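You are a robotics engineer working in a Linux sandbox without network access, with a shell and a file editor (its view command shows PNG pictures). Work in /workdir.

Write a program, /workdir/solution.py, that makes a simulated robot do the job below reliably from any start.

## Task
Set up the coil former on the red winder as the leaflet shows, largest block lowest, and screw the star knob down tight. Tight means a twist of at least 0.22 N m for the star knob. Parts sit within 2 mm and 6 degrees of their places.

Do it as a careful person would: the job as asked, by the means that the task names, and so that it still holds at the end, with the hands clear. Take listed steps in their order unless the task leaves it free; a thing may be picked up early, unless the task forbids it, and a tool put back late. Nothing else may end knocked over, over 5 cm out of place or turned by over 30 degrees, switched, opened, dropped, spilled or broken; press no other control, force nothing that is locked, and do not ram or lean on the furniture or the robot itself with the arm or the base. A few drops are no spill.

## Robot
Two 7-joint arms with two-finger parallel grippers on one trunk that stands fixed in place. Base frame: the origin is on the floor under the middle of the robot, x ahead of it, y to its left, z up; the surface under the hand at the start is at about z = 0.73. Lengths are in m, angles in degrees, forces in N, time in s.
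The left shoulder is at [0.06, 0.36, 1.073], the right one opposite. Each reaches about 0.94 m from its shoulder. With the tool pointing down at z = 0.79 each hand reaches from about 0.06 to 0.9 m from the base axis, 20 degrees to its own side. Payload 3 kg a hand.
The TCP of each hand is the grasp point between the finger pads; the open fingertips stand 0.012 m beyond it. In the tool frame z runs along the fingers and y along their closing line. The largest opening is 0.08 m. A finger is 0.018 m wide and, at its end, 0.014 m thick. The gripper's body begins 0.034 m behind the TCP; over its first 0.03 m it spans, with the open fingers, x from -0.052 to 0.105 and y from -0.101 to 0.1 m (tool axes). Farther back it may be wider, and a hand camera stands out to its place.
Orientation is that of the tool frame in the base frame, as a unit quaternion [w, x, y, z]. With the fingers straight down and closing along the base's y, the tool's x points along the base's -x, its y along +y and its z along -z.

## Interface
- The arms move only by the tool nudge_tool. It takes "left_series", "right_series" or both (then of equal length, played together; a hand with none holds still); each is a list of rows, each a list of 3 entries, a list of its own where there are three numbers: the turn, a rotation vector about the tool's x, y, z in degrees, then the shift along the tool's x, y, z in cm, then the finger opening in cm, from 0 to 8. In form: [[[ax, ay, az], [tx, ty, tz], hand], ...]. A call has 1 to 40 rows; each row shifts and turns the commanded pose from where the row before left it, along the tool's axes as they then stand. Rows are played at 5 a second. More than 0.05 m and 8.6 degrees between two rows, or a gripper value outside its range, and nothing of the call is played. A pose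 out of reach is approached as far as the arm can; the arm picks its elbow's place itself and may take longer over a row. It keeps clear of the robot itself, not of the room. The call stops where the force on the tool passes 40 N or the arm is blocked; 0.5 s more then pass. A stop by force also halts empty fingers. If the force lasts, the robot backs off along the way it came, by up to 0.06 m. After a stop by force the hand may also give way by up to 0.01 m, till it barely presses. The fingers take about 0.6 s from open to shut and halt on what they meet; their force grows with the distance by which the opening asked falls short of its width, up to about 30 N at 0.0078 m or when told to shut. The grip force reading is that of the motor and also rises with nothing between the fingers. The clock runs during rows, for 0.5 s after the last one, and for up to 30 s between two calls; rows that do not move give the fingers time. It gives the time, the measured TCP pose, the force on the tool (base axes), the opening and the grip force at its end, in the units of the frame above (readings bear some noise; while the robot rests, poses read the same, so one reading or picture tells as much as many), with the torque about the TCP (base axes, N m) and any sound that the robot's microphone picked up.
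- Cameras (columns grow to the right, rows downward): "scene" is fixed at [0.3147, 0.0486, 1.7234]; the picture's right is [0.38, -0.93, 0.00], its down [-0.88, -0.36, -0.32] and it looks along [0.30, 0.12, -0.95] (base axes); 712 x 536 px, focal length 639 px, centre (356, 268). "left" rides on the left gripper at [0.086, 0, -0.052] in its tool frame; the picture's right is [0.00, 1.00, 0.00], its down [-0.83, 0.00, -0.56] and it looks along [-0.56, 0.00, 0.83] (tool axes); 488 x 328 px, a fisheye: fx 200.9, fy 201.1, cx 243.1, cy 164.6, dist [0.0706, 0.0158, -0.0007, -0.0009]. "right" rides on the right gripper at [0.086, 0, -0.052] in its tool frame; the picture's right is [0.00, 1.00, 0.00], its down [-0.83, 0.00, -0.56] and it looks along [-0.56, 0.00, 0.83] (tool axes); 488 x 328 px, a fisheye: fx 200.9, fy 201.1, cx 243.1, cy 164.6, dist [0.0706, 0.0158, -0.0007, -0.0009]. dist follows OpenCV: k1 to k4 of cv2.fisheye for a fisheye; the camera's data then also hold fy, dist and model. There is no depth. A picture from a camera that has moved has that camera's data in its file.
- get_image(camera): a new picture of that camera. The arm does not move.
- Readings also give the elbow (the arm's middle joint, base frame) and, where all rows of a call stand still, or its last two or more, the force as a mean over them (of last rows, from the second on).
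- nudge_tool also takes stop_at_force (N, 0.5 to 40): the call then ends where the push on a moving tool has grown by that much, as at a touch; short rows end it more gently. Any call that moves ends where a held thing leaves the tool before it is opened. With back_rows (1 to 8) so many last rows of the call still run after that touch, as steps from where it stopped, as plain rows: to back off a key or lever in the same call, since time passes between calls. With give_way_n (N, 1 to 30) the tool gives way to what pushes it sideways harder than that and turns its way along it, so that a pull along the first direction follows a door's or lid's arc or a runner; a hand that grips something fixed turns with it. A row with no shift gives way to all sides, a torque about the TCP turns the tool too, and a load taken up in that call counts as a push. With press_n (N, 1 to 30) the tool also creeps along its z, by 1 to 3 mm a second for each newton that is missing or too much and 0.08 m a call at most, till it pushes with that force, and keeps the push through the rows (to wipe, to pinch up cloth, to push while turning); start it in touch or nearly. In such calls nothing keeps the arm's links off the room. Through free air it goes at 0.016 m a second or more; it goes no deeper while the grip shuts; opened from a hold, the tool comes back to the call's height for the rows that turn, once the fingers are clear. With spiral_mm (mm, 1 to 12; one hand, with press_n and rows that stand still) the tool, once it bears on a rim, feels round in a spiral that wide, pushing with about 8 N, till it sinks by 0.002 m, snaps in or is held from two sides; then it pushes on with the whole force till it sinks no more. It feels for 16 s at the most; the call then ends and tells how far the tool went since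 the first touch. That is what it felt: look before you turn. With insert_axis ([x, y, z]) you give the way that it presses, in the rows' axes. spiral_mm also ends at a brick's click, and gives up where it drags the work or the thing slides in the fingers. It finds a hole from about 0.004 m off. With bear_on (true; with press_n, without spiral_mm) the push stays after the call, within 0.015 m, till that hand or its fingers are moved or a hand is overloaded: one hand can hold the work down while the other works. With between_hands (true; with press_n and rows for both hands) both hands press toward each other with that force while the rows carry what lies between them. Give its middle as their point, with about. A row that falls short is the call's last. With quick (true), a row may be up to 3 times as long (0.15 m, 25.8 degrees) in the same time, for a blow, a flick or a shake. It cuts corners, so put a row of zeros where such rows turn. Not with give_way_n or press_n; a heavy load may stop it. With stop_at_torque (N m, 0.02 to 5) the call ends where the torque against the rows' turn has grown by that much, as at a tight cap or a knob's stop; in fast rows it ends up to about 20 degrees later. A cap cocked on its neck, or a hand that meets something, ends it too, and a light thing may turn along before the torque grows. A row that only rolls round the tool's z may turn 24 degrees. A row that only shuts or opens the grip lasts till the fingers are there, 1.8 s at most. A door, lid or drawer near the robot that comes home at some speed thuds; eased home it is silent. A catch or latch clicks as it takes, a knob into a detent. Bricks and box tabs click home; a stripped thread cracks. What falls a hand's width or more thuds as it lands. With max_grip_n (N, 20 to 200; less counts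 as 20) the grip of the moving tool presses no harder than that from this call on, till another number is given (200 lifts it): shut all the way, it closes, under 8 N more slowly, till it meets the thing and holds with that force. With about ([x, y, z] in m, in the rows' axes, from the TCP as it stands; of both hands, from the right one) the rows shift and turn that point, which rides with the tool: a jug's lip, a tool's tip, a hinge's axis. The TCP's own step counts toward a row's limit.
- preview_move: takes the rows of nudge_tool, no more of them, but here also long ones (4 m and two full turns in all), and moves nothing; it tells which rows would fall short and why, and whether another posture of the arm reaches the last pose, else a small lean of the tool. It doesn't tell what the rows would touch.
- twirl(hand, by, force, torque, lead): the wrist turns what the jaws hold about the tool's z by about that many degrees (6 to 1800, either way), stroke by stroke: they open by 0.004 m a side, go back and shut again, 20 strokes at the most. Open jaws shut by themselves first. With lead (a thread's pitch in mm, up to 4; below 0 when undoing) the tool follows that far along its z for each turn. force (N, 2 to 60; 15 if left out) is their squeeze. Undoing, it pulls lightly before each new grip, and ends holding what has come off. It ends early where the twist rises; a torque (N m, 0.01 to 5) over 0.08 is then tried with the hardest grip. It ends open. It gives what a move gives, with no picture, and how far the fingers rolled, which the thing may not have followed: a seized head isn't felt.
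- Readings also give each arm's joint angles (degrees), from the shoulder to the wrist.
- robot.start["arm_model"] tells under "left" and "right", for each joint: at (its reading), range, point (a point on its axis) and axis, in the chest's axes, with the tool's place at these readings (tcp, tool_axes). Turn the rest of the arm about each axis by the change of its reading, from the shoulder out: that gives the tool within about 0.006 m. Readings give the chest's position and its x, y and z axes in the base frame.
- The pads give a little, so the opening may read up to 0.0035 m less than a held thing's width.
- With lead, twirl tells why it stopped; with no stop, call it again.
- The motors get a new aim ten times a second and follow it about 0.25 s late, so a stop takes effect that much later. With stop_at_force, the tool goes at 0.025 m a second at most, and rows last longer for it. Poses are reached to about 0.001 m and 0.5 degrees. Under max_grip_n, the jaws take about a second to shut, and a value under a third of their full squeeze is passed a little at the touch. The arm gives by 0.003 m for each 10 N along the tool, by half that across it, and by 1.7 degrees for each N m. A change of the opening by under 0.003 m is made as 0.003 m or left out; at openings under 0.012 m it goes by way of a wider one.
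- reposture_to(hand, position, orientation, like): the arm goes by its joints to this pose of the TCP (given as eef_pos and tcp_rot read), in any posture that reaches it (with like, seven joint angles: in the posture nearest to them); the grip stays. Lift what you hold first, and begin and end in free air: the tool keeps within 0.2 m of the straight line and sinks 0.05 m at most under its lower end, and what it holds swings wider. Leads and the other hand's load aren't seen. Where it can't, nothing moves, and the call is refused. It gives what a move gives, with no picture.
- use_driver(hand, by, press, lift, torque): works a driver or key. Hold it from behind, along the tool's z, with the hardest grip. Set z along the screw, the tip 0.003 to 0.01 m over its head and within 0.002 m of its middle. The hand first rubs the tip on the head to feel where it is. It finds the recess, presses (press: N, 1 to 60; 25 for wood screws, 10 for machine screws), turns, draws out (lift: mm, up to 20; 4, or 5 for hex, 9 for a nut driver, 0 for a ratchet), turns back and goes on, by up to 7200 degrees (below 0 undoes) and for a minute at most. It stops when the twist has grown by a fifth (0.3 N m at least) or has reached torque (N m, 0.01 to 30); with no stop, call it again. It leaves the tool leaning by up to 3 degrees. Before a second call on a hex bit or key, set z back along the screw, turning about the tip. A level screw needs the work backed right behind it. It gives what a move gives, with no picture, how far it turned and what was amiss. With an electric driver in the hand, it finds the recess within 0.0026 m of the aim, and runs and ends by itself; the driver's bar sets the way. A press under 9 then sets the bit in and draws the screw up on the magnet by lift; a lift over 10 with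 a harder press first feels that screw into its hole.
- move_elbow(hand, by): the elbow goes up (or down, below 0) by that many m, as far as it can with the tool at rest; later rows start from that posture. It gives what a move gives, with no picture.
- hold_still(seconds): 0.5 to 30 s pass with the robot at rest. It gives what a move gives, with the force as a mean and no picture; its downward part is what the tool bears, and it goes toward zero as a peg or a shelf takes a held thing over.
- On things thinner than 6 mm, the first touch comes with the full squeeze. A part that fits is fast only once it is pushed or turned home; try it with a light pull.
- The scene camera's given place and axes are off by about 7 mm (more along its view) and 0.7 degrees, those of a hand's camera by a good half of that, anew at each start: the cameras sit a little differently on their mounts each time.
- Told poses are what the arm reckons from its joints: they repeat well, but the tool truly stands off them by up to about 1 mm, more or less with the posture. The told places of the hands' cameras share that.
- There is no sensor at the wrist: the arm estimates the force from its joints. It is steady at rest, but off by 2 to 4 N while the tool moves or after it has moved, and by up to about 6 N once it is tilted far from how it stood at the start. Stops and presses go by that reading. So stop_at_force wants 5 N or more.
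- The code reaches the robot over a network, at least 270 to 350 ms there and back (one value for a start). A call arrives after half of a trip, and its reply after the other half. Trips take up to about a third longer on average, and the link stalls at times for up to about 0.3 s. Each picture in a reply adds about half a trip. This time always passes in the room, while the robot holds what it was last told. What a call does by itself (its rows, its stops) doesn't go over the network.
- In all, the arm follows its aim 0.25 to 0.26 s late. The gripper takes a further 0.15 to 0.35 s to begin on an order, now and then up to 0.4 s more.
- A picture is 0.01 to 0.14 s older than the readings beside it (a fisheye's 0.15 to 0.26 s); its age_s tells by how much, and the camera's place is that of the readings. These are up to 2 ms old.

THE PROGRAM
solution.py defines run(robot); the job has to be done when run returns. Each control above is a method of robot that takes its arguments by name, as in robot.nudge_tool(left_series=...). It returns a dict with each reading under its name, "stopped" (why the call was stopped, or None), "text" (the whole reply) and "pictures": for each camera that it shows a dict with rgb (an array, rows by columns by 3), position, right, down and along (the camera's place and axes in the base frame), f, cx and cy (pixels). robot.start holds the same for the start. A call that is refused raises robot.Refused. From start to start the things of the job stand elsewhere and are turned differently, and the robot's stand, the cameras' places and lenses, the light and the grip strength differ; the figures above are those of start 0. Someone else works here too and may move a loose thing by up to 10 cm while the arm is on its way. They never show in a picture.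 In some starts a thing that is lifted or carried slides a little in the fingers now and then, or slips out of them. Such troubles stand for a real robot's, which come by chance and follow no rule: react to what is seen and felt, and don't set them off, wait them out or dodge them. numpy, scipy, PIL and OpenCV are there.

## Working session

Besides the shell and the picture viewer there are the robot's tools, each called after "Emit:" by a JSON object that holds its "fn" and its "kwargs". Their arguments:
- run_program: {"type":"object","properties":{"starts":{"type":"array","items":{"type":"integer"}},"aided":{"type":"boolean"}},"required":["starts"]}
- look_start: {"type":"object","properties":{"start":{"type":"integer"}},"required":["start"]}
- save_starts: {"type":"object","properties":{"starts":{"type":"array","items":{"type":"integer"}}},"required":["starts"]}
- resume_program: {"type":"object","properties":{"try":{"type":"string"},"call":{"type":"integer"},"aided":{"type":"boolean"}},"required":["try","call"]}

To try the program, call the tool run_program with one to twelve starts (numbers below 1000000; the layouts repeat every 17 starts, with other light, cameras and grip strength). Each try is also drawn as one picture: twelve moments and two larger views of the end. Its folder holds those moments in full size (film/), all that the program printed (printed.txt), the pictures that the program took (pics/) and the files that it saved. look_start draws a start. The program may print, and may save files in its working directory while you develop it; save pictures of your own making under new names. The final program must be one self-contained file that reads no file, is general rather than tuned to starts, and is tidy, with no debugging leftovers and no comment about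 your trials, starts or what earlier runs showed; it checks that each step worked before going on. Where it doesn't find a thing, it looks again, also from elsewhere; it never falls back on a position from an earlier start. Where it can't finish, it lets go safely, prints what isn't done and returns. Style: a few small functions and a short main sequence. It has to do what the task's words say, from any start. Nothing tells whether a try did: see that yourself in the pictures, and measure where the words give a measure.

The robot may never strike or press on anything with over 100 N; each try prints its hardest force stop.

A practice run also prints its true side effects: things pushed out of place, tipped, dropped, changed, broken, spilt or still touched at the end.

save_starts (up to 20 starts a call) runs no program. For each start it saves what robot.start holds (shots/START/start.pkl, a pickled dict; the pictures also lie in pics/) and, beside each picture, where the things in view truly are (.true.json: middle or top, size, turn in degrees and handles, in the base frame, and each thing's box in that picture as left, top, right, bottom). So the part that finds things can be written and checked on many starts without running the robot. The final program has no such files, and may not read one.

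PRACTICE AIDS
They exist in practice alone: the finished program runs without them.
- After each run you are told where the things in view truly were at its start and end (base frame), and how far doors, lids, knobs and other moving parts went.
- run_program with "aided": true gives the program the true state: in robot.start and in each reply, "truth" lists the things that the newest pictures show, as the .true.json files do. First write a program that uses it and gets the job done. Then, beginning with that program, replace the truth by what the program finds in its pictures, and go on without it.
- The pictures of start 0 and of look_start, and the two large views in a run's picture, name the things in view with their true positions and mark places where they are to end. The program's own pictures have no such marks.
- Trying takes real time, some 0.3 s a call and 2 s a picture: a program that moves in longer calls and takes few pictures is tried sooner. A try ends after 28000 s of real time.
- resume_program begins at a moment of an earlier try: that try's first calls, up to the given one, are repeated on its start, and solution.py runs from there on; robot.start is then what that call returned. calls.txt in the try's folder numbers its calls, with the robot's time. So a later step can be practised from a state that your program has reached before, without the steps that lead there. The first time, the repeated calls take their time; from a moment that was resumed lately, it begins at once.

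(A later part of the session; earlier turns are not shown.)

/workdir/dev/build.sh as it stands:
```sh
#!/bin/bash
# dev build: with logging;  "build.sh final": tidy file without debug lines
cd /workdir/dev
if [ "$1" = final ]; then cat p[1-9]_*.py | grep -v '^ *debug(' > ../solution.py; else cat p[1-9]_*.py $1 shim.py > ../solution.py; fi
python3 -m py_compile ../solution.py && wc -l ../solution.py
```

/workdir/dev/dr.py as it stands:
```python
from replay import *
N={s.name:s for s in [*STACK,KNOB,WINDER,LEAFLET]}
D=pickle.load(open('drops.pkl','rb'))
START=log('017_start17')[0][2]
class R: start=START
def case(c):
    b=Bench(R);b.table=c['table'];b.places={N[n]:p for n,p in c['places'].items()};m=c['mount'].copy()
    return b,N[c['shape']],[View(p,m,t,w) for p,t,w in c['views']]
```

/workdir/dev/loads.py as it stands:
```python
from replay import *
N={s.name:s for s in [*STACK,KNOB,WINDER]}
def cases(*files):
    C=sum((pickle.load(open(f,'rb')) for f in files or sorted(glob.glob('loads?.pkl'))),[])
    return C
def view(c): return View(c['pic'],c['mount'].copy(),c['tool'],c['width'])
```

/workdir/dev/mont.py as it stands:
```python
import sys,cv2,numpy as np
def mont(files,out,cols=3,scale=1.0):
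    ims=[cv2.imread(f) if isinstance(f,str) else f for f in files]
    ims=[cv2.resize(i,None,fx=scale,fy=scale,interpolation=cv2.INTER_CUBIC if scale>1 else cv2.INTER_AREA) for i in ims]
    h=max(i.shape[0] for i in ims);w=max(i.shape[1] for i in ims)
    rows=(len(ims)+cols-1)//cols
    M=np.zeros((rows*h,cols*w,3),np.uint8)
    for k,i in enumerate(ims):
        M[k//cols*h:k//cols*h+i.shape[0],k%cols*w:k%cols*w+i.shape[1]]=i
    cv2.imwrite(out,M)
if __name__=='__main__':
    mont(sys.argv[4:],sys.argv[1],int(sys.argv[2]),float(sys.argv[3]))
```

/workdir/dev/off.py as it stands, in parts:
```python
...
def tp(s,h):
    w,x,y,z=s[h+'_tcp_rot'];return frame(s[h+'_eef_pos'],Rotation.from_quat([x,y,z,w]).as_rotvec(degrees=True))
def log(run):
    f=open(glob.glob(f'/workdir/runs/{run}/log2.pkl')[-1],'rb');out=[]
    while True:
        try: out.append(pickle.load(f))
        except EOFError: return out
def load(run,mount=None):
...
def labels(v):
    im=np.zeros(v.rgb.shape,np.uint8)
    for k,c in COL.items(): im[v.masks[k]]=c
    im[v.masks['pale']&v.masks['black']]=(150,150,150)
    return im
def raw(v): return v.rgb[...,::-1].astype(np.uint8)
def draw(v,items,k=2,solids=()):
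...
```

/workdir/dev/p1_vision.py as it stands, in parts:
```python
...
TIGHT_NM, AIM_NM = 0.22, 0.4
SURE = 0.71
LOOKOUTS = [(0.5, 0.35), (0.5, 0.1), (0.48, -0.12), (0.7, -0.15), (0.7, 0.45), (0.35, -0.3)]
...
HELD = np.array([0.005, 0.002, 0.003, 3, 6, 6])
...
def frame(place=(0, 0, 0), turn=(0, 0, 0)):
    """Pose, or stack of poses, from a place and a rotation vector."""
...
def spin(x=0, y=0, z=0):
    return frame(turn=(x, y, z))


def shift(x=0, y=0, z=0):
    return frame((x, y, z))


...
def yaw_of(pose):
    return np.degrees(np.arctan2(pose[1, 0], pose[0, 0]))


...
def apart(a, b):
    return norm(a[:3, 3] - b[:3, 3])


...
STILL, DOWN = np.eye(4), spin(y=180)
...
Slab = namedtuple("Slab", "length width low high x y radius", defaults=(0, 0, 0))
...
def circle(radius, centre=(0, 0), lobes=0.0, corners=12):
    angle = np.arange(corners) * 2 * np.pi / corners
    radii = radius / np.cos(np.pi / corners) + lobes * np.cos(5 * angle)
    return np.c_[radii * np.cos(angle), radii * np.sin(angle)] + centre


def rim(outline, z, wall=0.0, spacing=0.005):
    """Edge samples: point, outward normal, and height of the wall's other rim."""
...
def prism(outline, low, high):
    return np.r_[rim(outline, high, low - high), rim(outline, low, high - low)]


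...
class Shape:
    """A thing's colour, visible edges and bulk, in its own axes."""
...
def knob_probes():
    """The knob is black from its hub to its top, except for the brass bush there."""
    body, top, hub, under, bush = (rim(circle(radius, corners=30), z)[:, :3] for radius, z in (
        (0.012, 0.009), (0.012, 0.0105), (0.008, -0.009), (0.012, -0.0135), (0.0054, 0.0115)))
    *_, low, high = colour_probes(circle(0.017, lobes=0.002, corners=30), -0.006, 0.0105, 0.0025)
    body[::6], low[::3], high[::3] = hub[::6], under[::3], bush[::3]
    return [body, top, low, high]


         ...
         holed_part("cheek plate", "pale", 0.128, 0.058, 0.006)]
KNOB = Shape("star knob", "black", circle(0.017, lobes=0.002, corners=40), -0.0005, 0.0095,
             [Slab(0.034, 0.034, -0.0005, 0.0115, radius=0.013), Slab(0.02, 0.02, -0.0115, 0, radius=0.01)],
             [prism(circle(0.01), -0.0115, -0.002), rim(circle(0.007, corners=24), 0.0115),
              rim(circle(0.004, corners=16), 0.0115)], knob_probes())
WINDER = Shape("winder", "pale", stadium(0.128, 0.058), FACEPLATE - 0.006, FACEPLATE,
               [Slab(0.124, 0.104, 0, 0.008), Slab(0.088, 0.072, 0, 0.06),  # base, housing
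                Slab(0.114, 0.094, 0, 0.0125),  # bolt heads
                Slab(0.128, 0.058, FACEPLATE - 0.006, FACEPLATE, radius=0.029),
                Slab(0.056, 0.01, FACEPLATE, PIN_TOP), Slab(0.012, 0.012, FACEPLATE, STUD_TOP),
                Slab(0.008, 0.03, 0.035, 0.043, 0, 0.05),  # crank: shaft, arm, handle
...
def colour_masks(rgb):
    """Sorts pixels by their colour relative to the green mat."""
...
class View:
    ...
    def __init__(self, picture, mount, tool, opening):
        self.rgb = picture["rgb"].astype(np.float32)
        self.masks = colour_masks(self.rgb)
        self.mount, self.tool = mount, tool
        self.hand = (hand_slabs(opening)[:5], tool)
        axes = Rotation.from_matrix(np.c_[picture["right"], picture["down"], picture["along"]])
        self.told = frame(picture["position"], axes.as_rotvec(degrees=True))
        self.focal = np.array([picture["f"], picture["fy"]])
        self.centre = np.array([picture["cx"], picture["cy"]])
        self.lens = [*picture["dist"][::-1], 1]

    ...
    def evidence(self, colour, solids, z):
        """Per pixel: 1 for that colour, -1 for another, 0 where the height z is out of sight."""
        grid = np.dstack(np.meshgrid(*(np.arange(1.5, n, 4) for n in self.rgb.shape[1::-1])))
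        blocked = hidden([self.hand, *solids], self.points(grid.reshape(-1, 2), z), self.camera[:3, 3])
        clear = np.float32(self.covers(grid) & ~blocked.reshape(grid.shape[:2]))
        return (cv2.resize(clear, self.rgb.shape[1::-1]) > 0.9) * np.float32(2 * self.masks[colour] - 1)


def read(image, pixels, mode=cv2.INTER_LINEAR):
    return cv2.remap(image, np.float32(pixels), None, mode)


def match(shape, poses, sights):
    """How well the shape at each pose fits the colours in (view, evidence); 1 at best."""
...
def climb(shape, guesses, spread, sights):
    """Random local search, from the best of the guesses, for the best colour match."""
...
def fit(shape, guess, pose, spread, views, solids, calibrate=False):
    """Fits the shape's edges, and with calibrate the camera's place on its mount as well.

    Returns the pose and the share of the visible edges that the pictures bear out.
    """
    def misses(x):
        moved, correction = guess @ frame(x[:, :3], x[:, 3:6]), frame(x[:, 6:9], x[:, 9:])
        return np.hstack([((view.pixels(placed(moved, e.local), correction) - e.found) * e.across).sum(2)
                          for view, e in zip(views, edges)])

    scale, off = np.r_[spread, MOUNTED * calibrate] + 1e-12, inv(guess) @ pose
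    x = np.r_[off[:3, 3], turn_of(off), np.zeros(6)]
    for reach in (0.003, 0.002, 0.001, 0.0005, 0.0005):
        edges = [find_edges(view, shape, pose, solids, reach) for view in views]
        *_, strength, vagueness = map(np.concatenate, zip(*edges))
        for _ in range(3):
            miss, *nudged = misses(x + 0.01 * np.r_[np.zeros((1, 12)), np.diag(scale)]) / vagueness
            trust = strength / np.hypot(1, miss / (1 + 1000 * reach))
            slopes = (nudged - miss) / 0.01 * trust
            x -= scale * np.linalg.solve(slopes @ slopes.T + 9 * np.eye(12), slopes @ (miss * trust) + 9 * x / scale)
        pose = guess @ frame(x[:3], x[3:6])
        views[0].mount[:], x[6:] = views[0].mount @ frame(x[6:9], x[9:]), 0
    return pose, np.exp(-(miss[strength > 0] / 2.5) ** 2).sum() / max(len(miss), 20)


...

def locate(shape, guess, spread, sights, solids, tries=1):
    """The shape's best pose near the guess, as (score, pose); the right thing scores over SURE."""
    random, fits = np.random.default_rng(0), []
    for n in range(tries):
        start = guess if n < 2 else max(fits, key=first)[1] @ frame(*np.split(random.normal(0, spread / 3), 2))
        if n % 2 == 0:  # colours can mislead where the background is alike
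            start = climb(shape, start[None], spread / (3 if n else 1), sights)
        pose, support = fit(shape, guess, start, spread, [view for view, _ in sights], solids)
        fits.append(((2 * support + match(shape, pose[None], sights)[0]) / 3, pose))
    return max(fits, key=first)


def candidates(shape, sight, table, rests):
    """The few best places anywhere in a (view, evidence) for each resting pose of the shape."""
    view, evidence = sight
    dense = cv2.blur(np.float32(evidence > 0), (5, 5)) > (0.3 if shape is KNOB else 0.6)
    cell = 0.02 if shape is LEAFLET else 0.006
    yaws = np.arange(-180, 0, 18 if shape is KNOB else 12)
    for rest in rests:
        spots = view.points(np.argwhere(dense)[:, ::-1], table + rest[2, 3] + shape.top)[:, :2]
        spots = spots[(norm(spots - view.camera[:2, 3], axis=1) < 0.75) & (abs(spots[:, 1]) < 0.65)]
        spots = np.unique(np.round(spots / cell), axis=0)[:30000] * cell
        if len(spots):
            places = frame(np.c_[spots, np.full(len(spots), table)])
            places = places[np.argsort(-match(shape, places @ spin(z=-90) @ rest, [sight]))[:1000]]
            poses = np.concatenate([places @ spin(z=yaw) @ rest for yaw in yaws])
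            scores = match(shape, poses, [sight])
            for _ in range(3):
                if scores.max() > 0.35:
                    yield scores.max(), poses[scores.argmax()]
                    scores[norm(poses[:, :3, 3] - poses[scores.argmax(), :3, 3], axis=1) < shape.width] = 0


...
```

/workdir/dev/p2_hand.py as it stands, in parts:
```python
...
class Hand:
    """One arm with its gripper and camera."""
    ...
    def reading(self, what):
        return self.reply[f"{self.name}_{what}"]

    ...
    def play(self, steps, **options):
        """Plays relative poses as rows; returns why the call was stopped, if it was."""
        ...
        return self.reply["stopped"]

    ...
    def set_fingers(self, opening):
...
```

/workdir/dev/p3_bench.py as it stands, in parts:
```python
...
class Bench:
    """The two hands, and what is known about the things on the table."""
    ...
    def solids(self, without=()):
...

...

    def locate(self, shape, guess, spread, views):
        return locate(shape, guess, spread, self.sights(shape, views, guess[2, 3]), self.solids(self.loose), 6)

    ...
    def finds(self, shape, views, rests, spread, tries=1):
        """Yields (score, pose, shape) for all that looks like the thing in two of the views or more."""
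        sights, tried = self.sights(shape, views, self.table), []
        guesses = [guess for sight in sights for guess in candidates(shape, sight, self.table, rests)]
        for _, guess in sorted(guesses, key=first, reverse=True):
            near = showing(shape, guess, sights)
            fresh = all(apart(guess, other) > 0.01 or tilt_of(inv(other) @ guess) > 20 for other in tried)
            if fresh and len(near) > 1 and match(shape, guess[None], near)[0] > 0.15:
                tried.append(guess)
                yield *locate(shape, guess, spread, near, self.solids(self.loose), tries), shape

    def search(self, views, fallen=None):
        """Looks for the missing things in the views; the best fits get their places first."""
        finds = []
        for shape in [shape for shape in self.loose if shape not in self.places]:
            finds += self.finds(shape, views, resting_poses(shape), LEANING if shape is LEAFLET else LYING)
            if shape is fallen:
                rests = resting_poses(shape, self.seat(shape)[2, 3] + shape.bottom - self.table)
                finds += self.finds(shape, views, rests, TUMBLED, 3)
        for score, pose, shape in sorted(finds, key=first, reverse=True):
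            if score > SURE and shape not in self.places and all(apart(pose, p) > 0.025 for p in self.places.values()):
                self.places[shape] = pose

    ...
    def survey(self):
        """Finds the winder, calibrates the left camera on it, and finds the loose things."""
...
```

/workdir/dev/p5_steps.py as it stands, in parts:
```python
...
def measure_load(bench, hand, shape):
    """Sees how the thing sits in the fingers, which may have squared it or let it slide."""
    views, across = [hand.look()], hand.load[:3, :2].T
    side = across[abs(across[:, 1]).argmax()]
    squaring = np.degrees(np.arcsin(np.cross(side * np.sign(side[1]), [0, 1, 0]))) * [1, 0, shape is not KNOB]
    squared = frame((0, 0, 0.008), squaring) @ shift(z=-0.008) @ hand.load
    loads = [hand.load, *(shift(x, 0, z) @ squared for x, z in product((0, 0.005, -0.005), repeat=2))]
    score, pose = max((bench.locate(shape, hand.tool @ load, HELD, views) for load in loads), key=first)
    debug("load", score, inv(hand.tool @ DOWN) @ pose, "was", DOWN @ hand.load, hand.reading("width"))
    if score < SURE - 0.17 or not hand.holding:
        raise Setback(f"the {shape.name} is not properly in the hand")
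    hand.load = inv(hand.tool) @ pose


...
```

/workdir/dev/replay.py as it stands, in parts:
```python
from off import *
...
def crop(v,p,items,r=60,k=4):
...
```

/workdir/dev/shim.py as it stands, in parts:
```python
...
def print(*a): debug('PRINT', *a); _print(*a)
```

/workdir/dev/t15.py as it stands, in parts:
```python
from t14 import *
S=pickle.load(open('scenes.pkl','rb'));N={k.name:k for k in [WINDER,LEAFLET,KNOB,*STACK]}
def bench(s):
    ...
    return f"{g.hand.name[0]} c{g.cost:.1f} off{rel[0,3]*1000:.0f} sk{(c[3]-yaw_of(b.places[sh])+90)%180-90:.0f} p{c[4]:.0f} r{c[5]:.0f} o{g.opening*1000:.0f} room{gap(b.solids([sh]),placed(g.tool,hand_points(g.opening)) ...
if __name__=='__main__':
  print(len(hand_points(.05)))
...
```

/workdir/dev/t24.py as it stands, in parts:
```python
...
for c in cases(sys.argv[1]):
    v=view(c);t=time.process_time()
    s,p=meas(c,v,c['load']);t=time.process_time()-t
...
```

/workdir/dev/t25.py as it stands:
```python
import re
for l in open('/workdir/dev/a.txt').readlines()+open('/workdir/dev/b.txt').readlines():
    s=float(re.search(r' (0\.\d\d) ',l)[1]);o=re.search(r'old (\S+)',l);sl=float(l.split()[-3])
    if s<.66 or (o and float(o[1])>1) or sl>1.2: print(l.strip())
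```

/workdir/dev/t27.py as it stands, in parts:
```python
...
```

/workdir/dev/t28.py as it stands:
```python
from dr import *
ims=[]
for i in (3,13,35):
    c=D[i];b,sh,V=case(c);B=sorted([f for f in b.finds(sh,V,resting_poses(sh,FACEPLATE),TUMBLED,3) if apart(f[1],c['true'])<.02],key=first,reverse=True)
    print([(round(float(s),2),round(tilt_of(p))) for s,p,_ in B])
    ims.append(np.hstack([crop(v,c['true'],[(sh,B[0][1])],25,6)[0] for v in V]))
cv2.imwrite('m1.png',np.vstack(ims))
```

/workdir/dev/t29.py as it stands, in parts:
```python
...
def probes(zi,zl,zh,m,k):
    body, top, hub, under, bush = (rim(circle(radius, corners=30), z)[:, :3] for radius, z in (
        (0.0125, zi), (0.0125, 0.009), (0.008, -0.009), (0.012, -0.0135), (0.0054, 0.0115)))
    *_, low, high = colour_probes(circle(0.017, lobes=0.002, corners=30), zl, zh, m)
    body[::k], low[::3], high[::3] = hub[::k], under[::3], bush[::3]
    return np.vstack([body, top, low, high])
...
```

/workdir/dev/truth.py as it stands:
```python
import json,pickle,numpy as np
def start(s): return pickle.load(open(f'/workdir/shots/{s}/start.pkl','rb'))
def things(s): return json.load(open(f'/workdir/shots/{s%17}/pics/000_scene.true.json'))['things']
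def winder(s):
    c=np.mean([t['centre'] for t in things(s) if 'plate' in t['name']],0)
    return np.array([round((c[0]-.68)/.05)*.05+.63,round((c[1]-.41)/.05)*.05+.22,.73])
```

```bash
cd /workdir/dev; python3 - <<'E'
s=open('p1_vision.py').read()
s=s.replace("(0.012, 0.009), (0.012, 0.0105), (0.008","(0.0125, 0.009), (0.008").replace("body, top, hub, under, bush =","body, hub, under, bush =").replace("-0.006, 0.0105, 0.0025)","-0.003, 0.0125, 0.002)")
s=s.replace("""    body[::6], low[::3], high[::3] = hub[::6], under[::3], bush[::3]
    return [body, top, low, high]""","""    deep = body.copy()
    deep[::6], low[::3], high[::3] = hub[::6], under[::3], bush[::3]
    return [deep, body, low, high]""")
s=s.replace("np.exp(-(miss[strength > 0] / 2.5) ** 2).sum() / max(len(miss), 20)","np.exp(-(miss / 2.8) ** 2) @ np.sqrt(strength) / max(len(miss), 20)")
open('p1_vision.py','w').write(s)
E
cat > t14.py <<'E'
from off import *
from multiprocessing import Pool
class Rb:
    def __init__(s,k): s.start=start(k%17)
def job(s):
    b=Bench(Rb(s));V=load(f'01[126]_start{s}',b.left.mount);it=iter(V[:3]+V[4:10] if s<34 else V)
    b.look_at=lambda *a,**k: next(it)
    F=[];f0=b.finds
    def f(*a):
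        r=list(f0(*a));F.extend(r);return r
    b.finds=f
    t=time.time();b.survey()
    def sc(k):
        mine=[b.places[j] for j in b.places if j.colour==k.colour and j.length==k.length and j is not WINDER]
        g=[x for x,p,j in F if j is k and k in b.places and apart(p,b.places[k])<.01];w=[x for x,p,j in F if j is k and all(apart(p,q)>.03 for q in mine)]
        return f'{max(g+[0]):.2f}/{max(w+[0]):.2f}'.replace('0.','')
    print(s,round(time.time()-t),round(yaw_of(b.places[WINDER])),*[sc(k) for k in b.loose],flush=True)
    return {k.name:p for k,p in b.places.items()}
if __name__=='__main__': pickle.dump(Pool(2).map(job,[*range(17,34),37,38,39,40,41,43,44,45,46,47,49,50]),open('scenes.pkl','wb'))
E
python3 t14.py
```

```text
21 16 -90 96/00 86/37 82/00 88/42 81/00 78/48 80/44 83/56
17 19 -90 92/00 92/33 86/42 85/44 85/42 77/41 78/50 77/50
22 18 -90 95/00 89/40 84/00 91/46 83/00 89/41 83/51 81/52
18 17 -90 94/33 86/33 83/38 81/44 83/38 82/41 82/49 78/50
23 15 -90 95/30 85/36 84/00 90/44 84/00 88/41 82/44 77/46
19 16 -90 96/00 86/32 86/00 88/45 83/00 89/43 86/46 84/51
24 15 -90 92/00 83/36 82/00 81/41 81/00 81/44 78/46 82/52
20 16 -90 94/00 89/39 84/00 76/46 81/00 89/49 73/51 84/50
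25 16 -90 96/00 87/33 82/00 89/40 81/00 89/44 80/46 75/40
29 17 -90 94/00 75/33 83/42 86/47 81/42 77/40 80/51 88/54
26 19 -90 95/00 86/34 83/43 88/43 83/43 86/43 82/50 80/45
30 16 -90 93/47 86/37 81/37 92/44 80/37 86/38 79/44 86/45
27 17 -90 96/00 86/35 83/27 80/41 80/27 83/41 79/46 75/46
31 17 -90 96/00 80/36 81/37 81/42 74/37 85/41 83/45 78/48
28 16 -90 95/00 86/36 80/00 80/42 79/00 76/42 79/45 75/56
32 17 -90 94/00 82/39 83/35 83/39 78/35 00/67 86/38 77/52
33 17 -90 97/27 90/42 84/40 86/47 80/40 85/49 90/43 80/44
40 18 -90 84/00 94/35 85/00 85/51 85/00 87/44 80/50 79/58
37 18 -90 95/00 86/35 84/00 87/43 82/00 87/44 83/39 77/41
41 17 -90 95/00 84/43 86/00 87/48 84/00 86/43 83/49 83/43
38 18 -90 85/00 89/35 84/00 88/46 83/00 77/52 83/55 81/52
43 17 -90 92/00 87/33 84/22 84/47 83/22 85/46 77/49 84/48
39 16 -90 86/00 85/40 78/24 88/40 75/24 83/39 79/44 00/70
44 17 -90 81/00 85/32 80/00 79/41 79/00 84/39 80/39 76/31
45 17 -90 00/69 89/40 83/34 87/46 81/34 00/62 78/46 76/50
50 17 -90 92/00 88/44 86/00 85/53 83/00 89/50 83/50 85/50
46 16 -90 93/00 86/34 82/31 85/48 82/31 82/39 86/43 88/42
47 16 -90 95/00 87/35 82/00 87/41 81/00 85/39 82/41 82/48
49 16 -90 95/70 87/34 81/30 88/37 78/30 85/40 88/49 84/38
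```

```bash
cd /workdir/dev; (timeout 570 python3 t24.py loadsA.pkl > a.txt & timeout 570 python3 t24.py loadsB.pkl > b.txt; wait); sed -i 's/s<.66/s<.62/' t25.py; python3 t25.py
```

```text
38 227 star k 0.60 [ 0.2 -0.3 -9.1] yaw 124.3 tilt 8.0 old 0.8 slid 0.58 0.4 t 1.5
38 246 star k 0.65 [ 1.7  0.2 -8.8] yaw 126.4 tilt 1.6 old 1.7 slid 0.68 0.8 t 1.4
39 149 small  0.61 [  0.2   0.2 -12.5] yaw 0.8 tilt 16.2 old 0.1 slid 0.61 0.3 t 1.4
39 169 cheek  0.60 [ 12.4  -0.1 -11.8] yaw -0.5 tilt 20.3 REJ slid 0.59 0.1 t 1.5
50 211 star k 0.63 [-0.7 -0.1 -9. ] yaw 124.9 tilt 1.8 old 0.2 slid 0.63 1.6 t 1.4
50 213 star k 0.62 [-0.1 -0.3 -8.8] yaw 124.8 tilt 1.8 REJ slid 0.62 1.8 t 1.4
50 295 star k 0.62 [-0.9 -0.1 -8.3] yaw 125.3 tilt 1.0 REJ slid 0.61 2.7 t 1.5
50 314 star k 0.62 [-1.5  0.5 -6.6] yaw 126.8 tilt 1.7 old 2.5 slid 0.63 4.6 t 1.3
50 335 star k 0.63 [-0.6  0.1 -8. ] yaw 125.5 tilt 1.1 old 0.1 slid 0.64 2.1 t 1.4
50 337 star k 0.61 [-1.3 -0.3 -7.5] yaw 125.3 tilt 1.1 REJ slid 0.62 0.8 t 1.4
40 241 star k 0.71 [-1.2 -0.3 -9.3] yaw 125.5 tilt 0.7 old 1.2 slid 0.71 1.0 t 1.4
45 233 star k 0.52 [-1.1 -0.5 -7.3] yaw -160.6 tilt 1.9 REJ slid 0.54 5.6 t 1.5
46 165 star k 0.62 [  1.7  -0.1 -10.9] yaw 56.0 tilt 0.8 old 2.2 slid 0.61 1.3 t 1.3
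```

```bash
cd /workdir/dev; python3 - <<'E'
s=open('p1_vision.py').read()
old=s[s.index("def locate("):s.index("def candidates(")]
new='''def locate(shape, guess, spread, sights, solids, tries=1):
    """The shape's best pose near the guess, as (score, pose); the right thing scores over SURE."""
    def scored(start):
        pose, support = fit(shape, guess, start, spread, [view for view, _ in sights], solids)
        return (2 * support + match(shape, pose[None], sights)[0]) / 3, pose

    best = scored(climb(shape, guess[None], spread, sights))
    for n, nudge in enumerate(np.random.default_rng(0).normal(0, spread / 3, (tries - 1, 6))):
        nudge = frame(nudge[:3], nudge[3:])
        # Colours mislead where the background is alike, so some fits start without them.
        starts = guess @ shift(*(3 * nudge[:3, 3] * (n > 0))), climb(shape, best[1][None] @ nudge, spread / 3, sights)
        best = max(best, *map(scored, starts), key=first)
    return best


'''
s=s.replace(old,new).replace("SURE = 0.71","SURE = 0.66")
s=s.replace('''        self.rgb = picture["rgb"].astype(np.float32)
        self.masks = colour_masks(self.rgb)
''','''        self.masks = colour_masks(np.float32(picture["rgb"]))
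        self.rgb = np.float32(picture["rgb"] * (125 / np.median(picture["rgb"])))
''')
open('p1_vision.py','w').write(s)
s=open('p3_bench.py').read()
s=s.replace("def locate(self, shape, guess, spread, views):","def locate(self, shape, guess, spread, views, tries=4):").replace("self.solids(self.loose), 6)","self.solids(self.loose), tries)").replace("TUMBLED, 3)","TUMBLED, 2)")
open('p3_bench.py','w').write(s)
s=open('p5_steps.py').read()
s=s.replace("""    loads = [hand.load, *(shift(x, 0, z) @ squared for x, z in product((0, 0.005, -0.005), repeat=2))]
    score, pose = max((bench.locate(shape, hand.tool @ load, HELD, views) for load in loads), key=first)
""","""    score, pose = max((bench.locate(shape, hand.tool @ load, HELD, views, tries)
                       for load, tries in ((hand.load, 4), (squared, 20))), key=first)
""").replace("SURE - 0.17","SURE - 0.16")
open('p5_steps.py','w').write(s)
E
sed -i 's/TUMBLED,3/TUMBLED,2/' t27.py t28.py; python3 -c "
from loads import *
print([(c['run'][-2:],int(np.median(c['pic']['rgb']))) for c in cases()[::8]])"
(timeout 570 python3 t24.py loadsA.pkl > a.txt & timeout 570 python3 t24.py loadsB.pkl > b.txt; wait); python3 t25.py
```

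```text
[('37', 143), ('37', 138), ('38', 111), ('38', 102), ('39', 97), ('39', 96), ('50', 116), ('50', 116), ('50', 125), ('40', 101), ('40', 104), ('41', 115), ('41', 122), ('43', 118), ('43', 116), ('44', 103), ('44', 116), ('45', 94), ('45', 97), ('46', 117), ('46', 112), ('47', 140), ('47', 133), ('49', 96), ('49', 104)]
38 227 star k 0.61 [ 0.8 -0.1 -9.5] yaw 125.0 tilt 7.8 old 0.1 slid 0.59 1.3 t 1.0
38 246 star k 0.65 [ 0.3  0.2 -8.1] yaw 125.9 tilt 0.3 old 0.1 slid 0.70 1.8 t 1.0
39 147 small  0.68 [  0.2   0.2 -12.4] yaw 0.5 tilt 15.9 old 0.1 slid 0.63 1.3 t 1.0
39 169 cheek  0.61 [ 12.5  -0.1 -11.9] yaw -0.6 tilt 20.3 REJ slid 0.62 0.0 t 1.1
50 211 star k 0.63 [-0.6 -0.1 -9.1] yaw 124.8 tilt 1.8 old 0.0 slid 0.63 1.6 t 1.1
50 232 star k 0.66 [ -1.4  -0.2 -12.4] yaw 126.5 tilt 1.5 REJ slid 0.67 1.7 t 1.0
50 253 star k 0.61 [ -1.5   0.1 -13.3] yaw 125.9 tilt 1.7 REJ slid 0.60 0.2 t 1.0
50 295 star k 0.62 [-0.9 -0.1 -8.3] yaw 125.3 tilt 1.0 REJ slid 0.60 1.7 t 1.2
50 314 star k 0.62 [ 0.4 -0.1 -8. ] yaw 125.4 tilt 1.5 old 0.1 slid 0.63 1.5 t 1.1
50 337 star k 0.61 [-0.6 -0.2 -7.6] yaw 126.1 tilt 2.3 REJ slid 0.62 1.2 t 1.2
40 210 star k 0.68 [ -0.5  -0.1 -11. ] yaw 125.9 tilt 2.4 REJ slid 0.66 1.7 t 1.0
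45 233 star k 0.54 [-0.9 -0.4 -7.7] yaw -162.6 tilt 3.0 REJ slid 0.55 3.8 t 1.2
46 165 star k 0.62 [ -0.2  -0.2 -10.1] yaw 54.8 tilt 0.8 old 0.1 slid 0.60 3.7 t 1.2
```

```bash
cd /workdir/dev; cat > t30.py <<'E'
from loads import *
V=load('016_start45')
rows=[np.hstack([raw(v) for v in V[:3]]),np.hstack([labels(v) for v in V[:3]])]
ims=[]
for c in cases():
    if (c['run'][-2:],c['call']) in (('45',233),('38',246),('46',165)):
        v=view(c);s,p=locate(KNOB,c['tool']@c['load'],HELD,[(v,v.evidence('black',[],.9))],[],20);ims.append(cv2.resize(crop(v,p,[(KNOB,p)],50,5)[0],(488,488)))
cv2.imwrite('m1.png',np.vstack(rows+[np.hstack(ims)]))
E
sed -i 's/def raw(v): return v.rgb\[...,::-1\].astype/def raw(v): return v.rgb[...,::-1].clip(0,255).astype/' off.py; python3 t30.py
```

```text
(no output)
```

View /workdir/dev/m1.png

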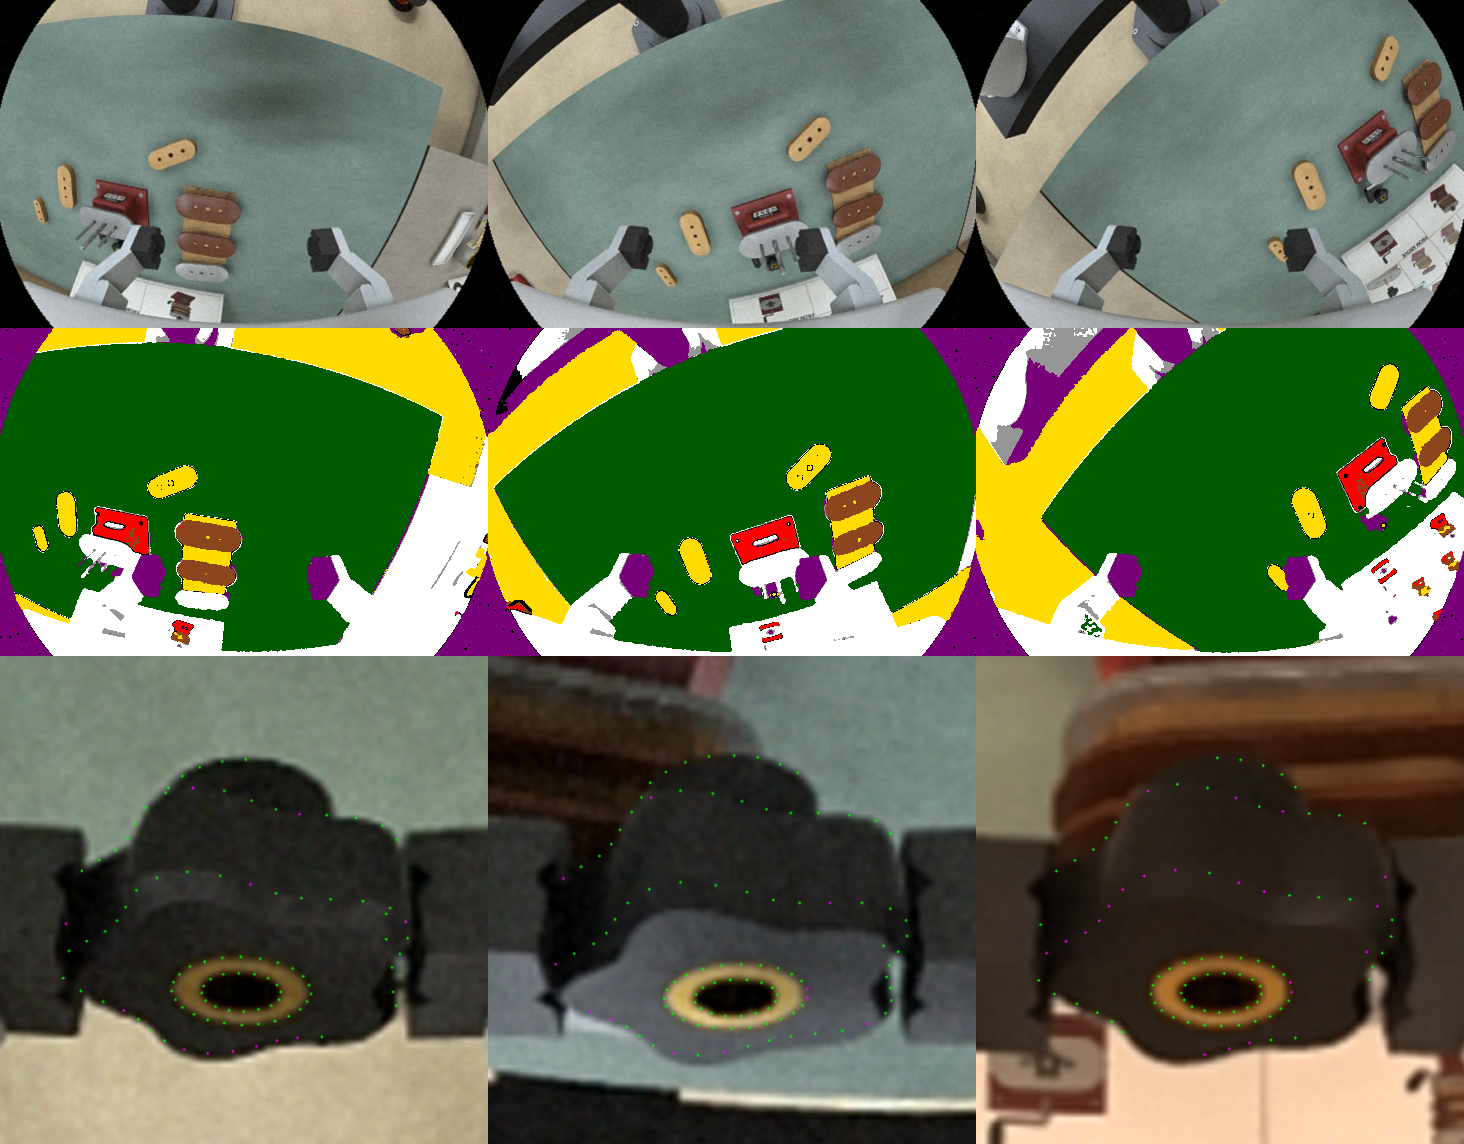

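```bash
cd /workdir/dev; cat > t31.py <<'E'
from loads import *
C=[c for c in cases() if c['shape']=='star knob'];C=[c for c in C if c['run'][-2:]!='50' or c['call']<240];V=[view(c) for c in C]
P=[locate(KNOB,c['tool']@c['load'],HELD,[(v,v.evidence('black',[],.9))],[],6)[1] for c,v in zip(C,V)]
def ev(x):
    r,l,z0,z1,rt,lt,rb,ri,zb,rh,zh=x/1000
    KNOB.edges=np.vstack([prism(circle(r,lobes=l,corners=40),z0,z1),prism(circle(rh),zh,-.002),rim(circle(rt,lobes=lt,corners=40),.0115),rim(circle(rb,corners=24),zb),rim(circle(ri,corners=16),zb)])
    return np.mean([fit(KNOB,c['tool']@c['load'],p,HELD,[v],[])[1] for c,v,p in zip(C,V,P)])
x=np.array([17,2,-.5,9.5,15,2,7,4,11.5,10,-11.5]);b=ev(x);print(len(C),b)
for st in (.5,.3,.2):
    for i in range(len(x)):
        for d in (st,-st):
            while True:
                y=x.copy();y[i]+=d;s=ev(y)
                if s>b+.003: x,b=y,s
                else: break
    print(x,b,flush=True)
E
timeout 570 python3 t31.py
```

```text
29 0.6015032098830111
[ 17.    2.5   0.    9.5  15.    2.    6.5   4.   11.5  10.  -11.5] 0.661699242290543
[ 17.    2.5   0.    9.5  15.    2.    6.5   4.   11.5  10.  -11.5] 0.661699242290543
[ 17.    2.3   0.    9.5  15.    2.    6.5   4.   11.5  10.  -11.5] 0.6654885112603174
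```

```bash
cd /workdir/dev; python3 - <<'E'
s=open('p1_vision.py').read()
old=s[s.index('KNOB = Shape('):s.index('WINDER = Shape(')]
s=s.replace(old,'''KNOB = Shape("star knob", "black", circle(0.017, lobes=0.0022, corners=40), 0, 0.0095,
             [Slab(0.034, 0.034, 0, 0.0095, radius=0.013), Slab(0.02, 0.02, -0.0115, 0.0115, radius=0.01)],
             [prism(circle(0.01), -0.0115, -0.002), rim(circle(0.015, lobes=0.0022, corners=25), 0.0115),
              rim(circle(0.0066, corners=24), 0.0115), rim(circle(0.004, corners=16), 0.0115)], knob_probes())
''')
open('p1_vision.py','w').write(s)
E
sed -i 's/^    v=view(c);t=time/    if len(sys.argv)>2 and c["shape"]!="star knob": continue\n    v=view(c);t=time/' t24.py
(timeout 570 python3 t24.py loadsA.pkl k > a.txt & timeout 570 python3 t24.py loadsB.pkl k > b.txt; wait); python3 t25.py; python3 t27.py '[3,13,18,25,35]' & python3 t28.py | cut -c1-120; wait; python3 t14.py | awk '{printf "%s %s %s %s | ", $1,$4,$9,$11; if (NR%5==0) print ""}'
```

```text
40 208 star k 0.76 [ -1.6  -0.3 -10.3] yaw 125.9 tilt 1.4 old 1.2 slid 0.76 0.4 t 1.2
41 185 star k 0.72 [ 0.  -0.1 -9.1] yaw 125.4 tilt 0.6 old 1.2 slid 0.72 0.1 t 1.3
41 187 star k 0.75 [ -0.    0.1 -11.2] yaw 126.0 tilt 0.9 old 1.2 slid 0.74 0.3 t 1.2
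44 166 star k 0.75 [ 0.4  1.1 -9.5] yaw 126.2 tilt 1.2 old 1.7 slid 0.75 0.5 t 1.2
44 168 star k 0.75 [  0.6   0.7 -12.4] yaw 125.5 tilt 0.8 old 1.7 slid 0.75 0.9 t 1.1
45 254 star k 0.75 [-0.9  0.3 -8.2] yaw 125.5 tilt 1.2 old 1.3 slid 0.75 0.6 t 1.2
49 206 star k 0.73 [-0.1  0.5 -9.4] yaw 125.7 tilt 0.7 old 1.4 slid 0.74 0.2 t 1.2
49 208 star k 0.72 [ 0.3  0.8 -9.6] yaw 125.7 tilt 0.7 old 1.3 slid 0.72 0.4 t 1.3
3 star k z14 flat 0.47 d5 t0 | tumb 0.75 d2 t52 | false 0.40 d324 t0 0.59 d294 t132 40 9s
13 star k z11 flat 0.53 d3 t0 | tumb 0.85 d1 t177 | false 0.54 d544 t0 0.57 d561 t8 33 7s
[(0.75, 52), (0.75, 52), (0.75, 52), (0.75, 53), (0.75, 53), (0.58, 59), (0.55, 99), (0.53, 91), (0.51, 93), (0.5, 87), 
[(0.85, 177), (0.63, 18), (0.63, 21), (0.63, 23), (0.62, 9), (0.61, 47), (0.61, 13), (0.57, 23), (0.52, 82), (0.52, 97),
[(0.66, 89), (0.66, 88), (0.65, 89), (0.6, 140), (0.53, 32), (0.52, 38), (0.51, 51), (0.5, 52), (0.48, 75), (0.46, 90), 
18 star k z11 flat 0.80 d1 t0 | tumb 0.81 d1 t1 | false 0.53 d260 t0 0.56 d273 t38 38 8s
25 star k z11 flat 0.48 d1 t0 | tumb 0.77 d1 t178 | false 0.43 d668 t0 0.63 d428 t33 42 9s
35 star k z18 flat 0.49 d8 t0 | tumb 0.66 d0 t89 | false 0.40 d316 t0 0.54 d270 t28 45 10s
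21 97/00 79/47 83/59 | 17 92/00 78/43 74/48 | 22 95/00 89/41 81/48 | 18 94/37 83/41 73/47 | 23 94/28 88/40 73/40 | 
19 96/00 89/42 79/49 | 24 92/00 81/46 78/55 | 20 94/00 88/49 81/47 | 25 96/00 89/44 75/44 | 29 94/00 77/38 83/48 | 
26 95/00 86/43 77/43 | 30 93/59 86/41 84/45 | 27 96/00 83/40 72/47 | 31 96/00 85/41 74/47 | 28 96/00 77/44 72/57 | 
32 94/00 67/34 74/49 | 33 98/25 85/48 77/40 | 40 85/00 87/46 78/58 | 37 94/00 87/43 71/40 | 41 95/00 87/43 78/41 | 
38 85/00 77/52 81/53 | 43 91/00 84/46 80/47 | 39 86/00 83/41 68/46 | 44 88/00 84/39 73/29 | 45 71/00 00/65 75/49 | 
50 91/00 89/50 83/49 | 46 92/00 82/40 83/41 | 47 95/00 84/36 76/46 | 49 95/00 85/41 82/37 | 
```

```bash
cd /workdir/runs; for d in 016*; do echo -n "${d: -2}: "; grep -E " (snug|twist|twirl) " $d/debug.txt | awk '{ if ($2=="snug") printf "%s ", $3; else if ($2=="twist") printf "=> %s | ", $3; else printf "tw %s ", $(NF-1)}'; echo; done; grep -h "twirl:" 016*/debug.txt | cut -d' ' -f6- | sort | uniq -c; cd ../dev; python3 - <<'E'
from off import *
for r in ('016_start37','016_start41'):
  for n,kw,x in log(r):
    if n=='twirl' and x['stopped']: print(x['stopped']);print([l for l in x['text'].split('\n') if not l.startswith(('left_','right_','chest'))])
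E
```

```text
37: tw 900 tw 900 tw asked tw 390 0.42 0.35 0.3 0.21 0.37 0.28 => 0.08 | tw asked tw 182 0.62 0.53 0.3 0.51 0.22 0.24 => 0.4 | 
38: tw 900 tw 900 tw asked tw 402 0.22 0.02 0.5 0.37 0.6 0.65 => 0.58 | 
39: 
40: tw 900 tw 900 tw asked tw 395 0.62 0.38 0.59 0.41 0.31 0.42 => 0.56 | 
41: tw 900 tw 900 tw asked tw 400 0.27 0.33 0.13 0.21 0.28 0.33 => 0.33 | 
43: tw 900 tw 900 tw asked tw 406 0.1 0.18 0.19 0.16 0.5 0.14 => 0.19 | 0.48 0.36 0.33 0.5 0.39 0.3 => 0.48 | 
44: tw 900 tw 900 tw asked tw 502 0.24 0.3 0.17 0.3 0.19 0.03 => 0.3 | 0.12 0.23 0.1 0 0.04 0.06 => 0.3 | 0.24 0.26 0.15 0.18 0.05 0.06 => 0.3 | 0.29 0.32 0.16 0.17 0.19 0.24 => 0.3 | 0.23 0.27 0.25 0.16 0.25 0.12 => 0.3 | 0.32 0.26 0.29 0.17 0.1 0.2 => 0.3 | 
45: tw 900 tw 900 tw asked tw 413 0.57 0.43 0.46 0.57 0.38 0.43 => 0.38 | 
46: tw 900 tw 900 tw asked tw 414 0.2 0.21 0.23 0.55 0.36 0.49 => 0.49 | 
47: tw 900 tw 900 tw asked tw 410 0.6 0.24 0.25 0.4 0.53 0.5 => 0.44 | 
49: tw 900 tw 900 tw asked tw 424 0.44 0.57 0.35 0.75 0.89 => 0.59 | 
50: 
     11 twirl: the twist at the wrist rose to the torque asked for 
the twist at the wrist rose to the torque asked for
['time: 545.3', 'fingers rolled: 390.0', 'strokes: 6', 'stopped: the twist at the wrist rose to the torque asked for']
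the twist at the wrist rose to the torque asked for
['time: 616.3', 'fingers rolled: 182.0', 'strokes: 5', 'stopped: the twist at the wrist rose to the torque asked for']
the twist at the wrist rose to the torque asked for
['time: 583.6', 'fingers rolled: 400.0', 'strokes: 5', 'stopped: the twist at the wrist rose to the torque asked for']
```

```bash
cd /workdir/dev; grep -h "seat star" ../runs/016_start{44,43,37,41,49}/debug.txt | cut -d' ' -f1,5-; python3 - <<'E'
from off import *
for r in ('016_start44','016_start49','016_start37'):
  L=log(r);i0=next(i for i,l in enumerate(L) if l[0]=='twirl');print(r);k=0
  for i,(n,kw,x) in list(enumerate(L))[i0:]:
    if n=='get_image': continue
    t=tp(x,'left')
    if t[2,3]<.9 and k<(22 if r[-1]=='4' else 12): k+=1;print(i,n[:5],f"{t[2,3]*1000:.1f} yaw {yaw_of(t@DOWN):.1f} j7 {x['left_joint angles'][6]}",x['left_contact_force'],x['left_moment'],x['left_width'],x['left_gripper_force'])
E
```

```text
181 0.779 (-0.2 0.1 -0.5 y13.6 t1.4)
196 0.777 (-0.3 -0.0 -0.2 y11.6 t1.1)
211 0.801 (-0.5 0.1 -0.4 y11.2 t1.2)
226 0.792 (-0.4 -0.1 -0.4 y10.1 t1.4)
241 0.773 (-0.2 -0.0 -0.2 y10.1 t1.0)
256 0.791 (-0.0 0.1 -0.6 y8.1 t1.0)
190 0.762 (-0.2 0.0 -0.3 y47.3 t0.5)
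205 0.74 (0.1 0.3 -0.6 y32.0 t0.1)
220 0.754 (-0.1 -0.2 -0.3 y18.8 t0.1)
177 0.754 (-0.0 0.1 -0.1 y46.8 t0.9)
195 0.777 (0.0 0.2 -0.6 y40.8 t0.8)
210 0.792 (0.0 0.2 -0.3 y39.1 t0.8)
199 0.833 (0.2 -0.0 -0.2 y12.2 t1.2)
214 0.836 (0.3 0.1 -0.3 y-1.3 t1.1)
220 0.813 (-0.1 -0.0 -0.3 y9.2 t1.2)
234 0.82 (-0.3 0.3 -0.3 y70.2 t1.2)
016_start44
172 twirl 891.6 yaw -90.8 j7 -71.5 [1.8, -1.3, -1.1] [0.09, 0.2, 0.08] 0.054 0.0
173 twirl 887.8 yaw -92.0 j7 -72.5 [-0.4, 0.0, -1.1] [-0.06, 0.01, -0.07] 0.054 0.0
174 twirl 887.6 yaw -132.0 j7 -108.8 [1.0, 0.7, -1.2] [-0.18, 0.2, -0.03] 0.054 0.1
175 nudge 887.6 yaw -132.0 j7 -108.8 [1.1, 0.4, -1.0] [-0.18, 0.24, -0.04] 0.0742 0.1
183 nudge 884.4 yaw -58.2 j7 -41.1 [0.6, -0.5, -0.8] [-0.04, 0.05, 0.02] 0.0552 0.1
184 nudge 884.5 yaw -58.2 j7 -41.1 [2.4, 1.8, -2.0] [-0.11, -0.25, -0.07] 0.035 20.6
185 nudge 884.4 yaw -60.5 j7 -43.3 [-2.3, 2.8, 1.5] [-0.09, 0.19, 0.24] 0.0353 21.3
186 nudge 884.4 yaw -63.8 j7 -46.2 [-1.1, 0.8, 1.5] [-0.13, -0.1, 0.3] 0.0358 21.3
187 nudge 884.4 yaw -66.8 j7 -49.0 [1.3, 0.2, -0.5] [-0.1, -0.09, 0.17] 0.0361 20.7
188 nudge 884.4 yaw -69.8 j7 -51.7 [1.1, -0.3, -1.3] [-0.22, -0.1, 0.3] 0.0364 21.3
189 nudge 884.4 yaw -72.8 j7 -54.4 [1.7, -0.2, -1.1] [-0.15, -0.16, 0.19] 0.0364 21.1
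190 nudge 884.4 yaw -75.8 j7 -57.2 [0.8, 0.0, -0.9] [-0.08, -0.26, 0.03] 0.0367 20.7
191 nudge 884.4 yaw -76.0 j7 -57.5 [0.8, 0.1, -0.1] [-0.04, -0.07, -0.16] 0.0566 0.0
198 nudge 884.3 yaw -60.1 j7 -43.0 [-0.1, 2.5, -0.6] [-0.21, 0.0, 0.08] 0.0566 0.1
199 nudge 884.4 yaw -60.2 j7 -43.2 [-0.2, 2.1, -0.2] [-0.12, -0.31, 0.15] 0.035 20.7
200 nudge 884.4 yaw -62.8 j7 -45.6 [-1.3, 0.6, 0.8] [-0.13, -0.18, 0.12] 0.0353 21.5
201 nudge 884.3 yaw -66.0 j7 -48.6 [0.7, 1.5, 0.5] [-0.18, 0.28, 0.23] 0.0358 21.1
202 nudge 884.3 yaw -68.9 j7 -51.2 [0.1, -0.5, -1.4] [-0.01, -0.26, 0.1] 0.0361 21.1
203 nudge 884.3 yaw -72.2 j7 -54.2 [-2.4, 2.6, 1.4] [-0.19, -0.13, 0.0] 0.0364 21.0
204 nudge 884.4 yaw -75.0 j7 -56.8 [2.4, 0.4, -0.4] [-0.2, -0.11, 0.04] 0.0367 20.8
205 nudge 884.4 yaw -78.2 j7 -59.7 [-2.4, 2.7, -0.8] [-0.14, -0.45, 0.06] 0.0367 21.4
206 nudge 884.4 yaw -78.2 j7 -59.8 [-1.2, 2.8, -1.1] [-0.2, -0.19, -0.01] 0.0566 0.0
016_start49
211 twirl 890.4 yaw -90.8 j7 -61.7 [0.9, 0.4, -0.1] [0.05, 0.11, 0.02] 0.0542 0.1
212 twirl 887.4 yaw -91.1 j7 -62.9 [-0.4, 0.5, -0.7] [0.0, -0.09, -0.13] 0.0542 0.1
213 twirl 885.7 yaw -99.3 j7 -71.5 [-0.2, 0.6, 0.3] [-0.05, -0.02, 0.14] 0.0541 0.2
214 nudge 885.8 yaw -99.3 j7 -71.5 [-0.3, 0.8, 0.2] [-0.07, -0.03, 0.14] 0.0741 0.0
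222 nudge 884.5 yaw -62.9 j7 -37.1 [0.7, 1.5, 0.5] [0.01, 0.04, 0.04] 0.055 0.0
223 nudge 884.7 yaw -62.9 j7 -37.5 [3.0, 1.4, 0.5] [-0.2, 0.41, 0.04] 0.0349 43.0
224 nudge 884.7 yaw -64.8 j7 -39.4 [4.9, 0.8, -0.5] [-0.31, 0.5, 0.44] 0.0349 42.8
225 nudge 884.6 yaw -67.8 j7 -42.1 [7.2, -0.9, 1.1] [0.22, -0.4, 0.57] 0.0349 42.3
226 nudge 884.6 yaw -70.6 j7 -44.7 [3.2, 3.5, 3.6] [-0.23, 0.84, 0.35] 0.0349 42.9
227 nudge 884.6 yaw -73.4 j7 -47.4 [5.8, 2.5, 0.5] [0.14, 0.57, 0.75] 0.035 43.4
228 nudge 884.5 yaw -76.6 j7 -50.2 [7.2, 1.9, 0.1] [0.04, 0.15, 0.89] 0.035 42.6
229 nudge 884.5 yaw -76.5 j7 -50.1 [-0.2, 1.5, -0.8] [-0.1, -0.09, 0.16] 0.055 0.1
016_start37
168 twirl 888.2 yaw -91.1 j7 -72.6 [-0.3, -0.3, -0.4] [0.01, 0.14, 0.21] 0.0542 0.0
169 twirl 885.3 yaw -91.2 j7 -72.9 [-1.1, -0.2, -0.1] [-0.19, -0.09, 0.03] 0.0542 0.0
170 twirl 883.5 yaw -74.3 j7 -56.7 [0.0, 0.0, 0.1] [-0.13, 0.11, 0.27] 0.0536 0.0
171 nudge 883.6 yaw -74.3 j7 -56.7 [0.0, 0.0, 0.1] [-0.14, 0.11, 0.26] 0.0736 0.0
179 nudge 883.0 yaw -61.0 j7 -44.1 [-0.3, -0.1, 0.5] [-0.07, 0.04, 0.33] 0.0556 0.0
180 nudge 882.7 yaw -60.9 j7 -44.0 [-3.3, -0.6, -0.3] [0.16, -0.42, 0.23] 0.0351 22.8
181 nudge 882.8 yaw -63.4 j7 -46.3 [-3.8, -0.2, 1.2] [-0.02, 0.45, 0.42] 0.0351 22.9
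182 nudge 882.8 yaw -66.6 j7 -49.2 [-4.5, -1.0, 2.0] [-0.15, 0.4, 0.35] 0.0356 23.1
183 nudge 882.7 yaw -69.6 j7 -52.1 [-5.4, -2.7, 1.2] [0.06, 0.23, 0.3] 0.0358 22.9
184 nudge 882.7 yaw -72.8 j7 -54.9 [-5.1, -3.1, 0.0] [-0.08, 0.03, 0.21] 0.0363 23.4
185 nudge 882.7 yaw -75.8 j7 -57.6 [-5.1, -1.9, 0.7] [-0.11, 0.03, 0.37] 0.0364 22.9
186 nudge 882.7 yaw -78.7 j7 -60.4 [-3.6, -1.5, 1.0] [-0.35, 0.36, 0.28] 0.0365 23.4
```

```bash
cd /workdir/dev; cat > exp.py <<'E'


def run(robot):
    hand = Hand(robot, "left")
    m = lambda: hand.reading("moment")[2]
    for k in range(12):
        hand.set_fingers(0); w0 = hand.reading("width"); m0 = m(); out = []
        for n in range(5):
            hand.play([spin(z=1)] * 2 + [STILL] * (0 if k % 2 else 3)); out.append(m())
            if hand.reading("width") > w0 + 0.00025 or m() - m0 > .6: break
        w1 = hand.reading("width"); y = yaw_of(hand.tool @ DOWN)
        hand.set_fingers(0.045); m2 = m()
        print(k, f"yaw {y:.1f}", w0, w1, "before", m0, out, "after", m2, "=> %.2f" % (out[-1] - m2))
        hand.play([spin(z=-3 if w1 > w0 + .00025 else -1), STILL])
E
./build.sh exp.py
```

```text
1062 ../solution.py
```

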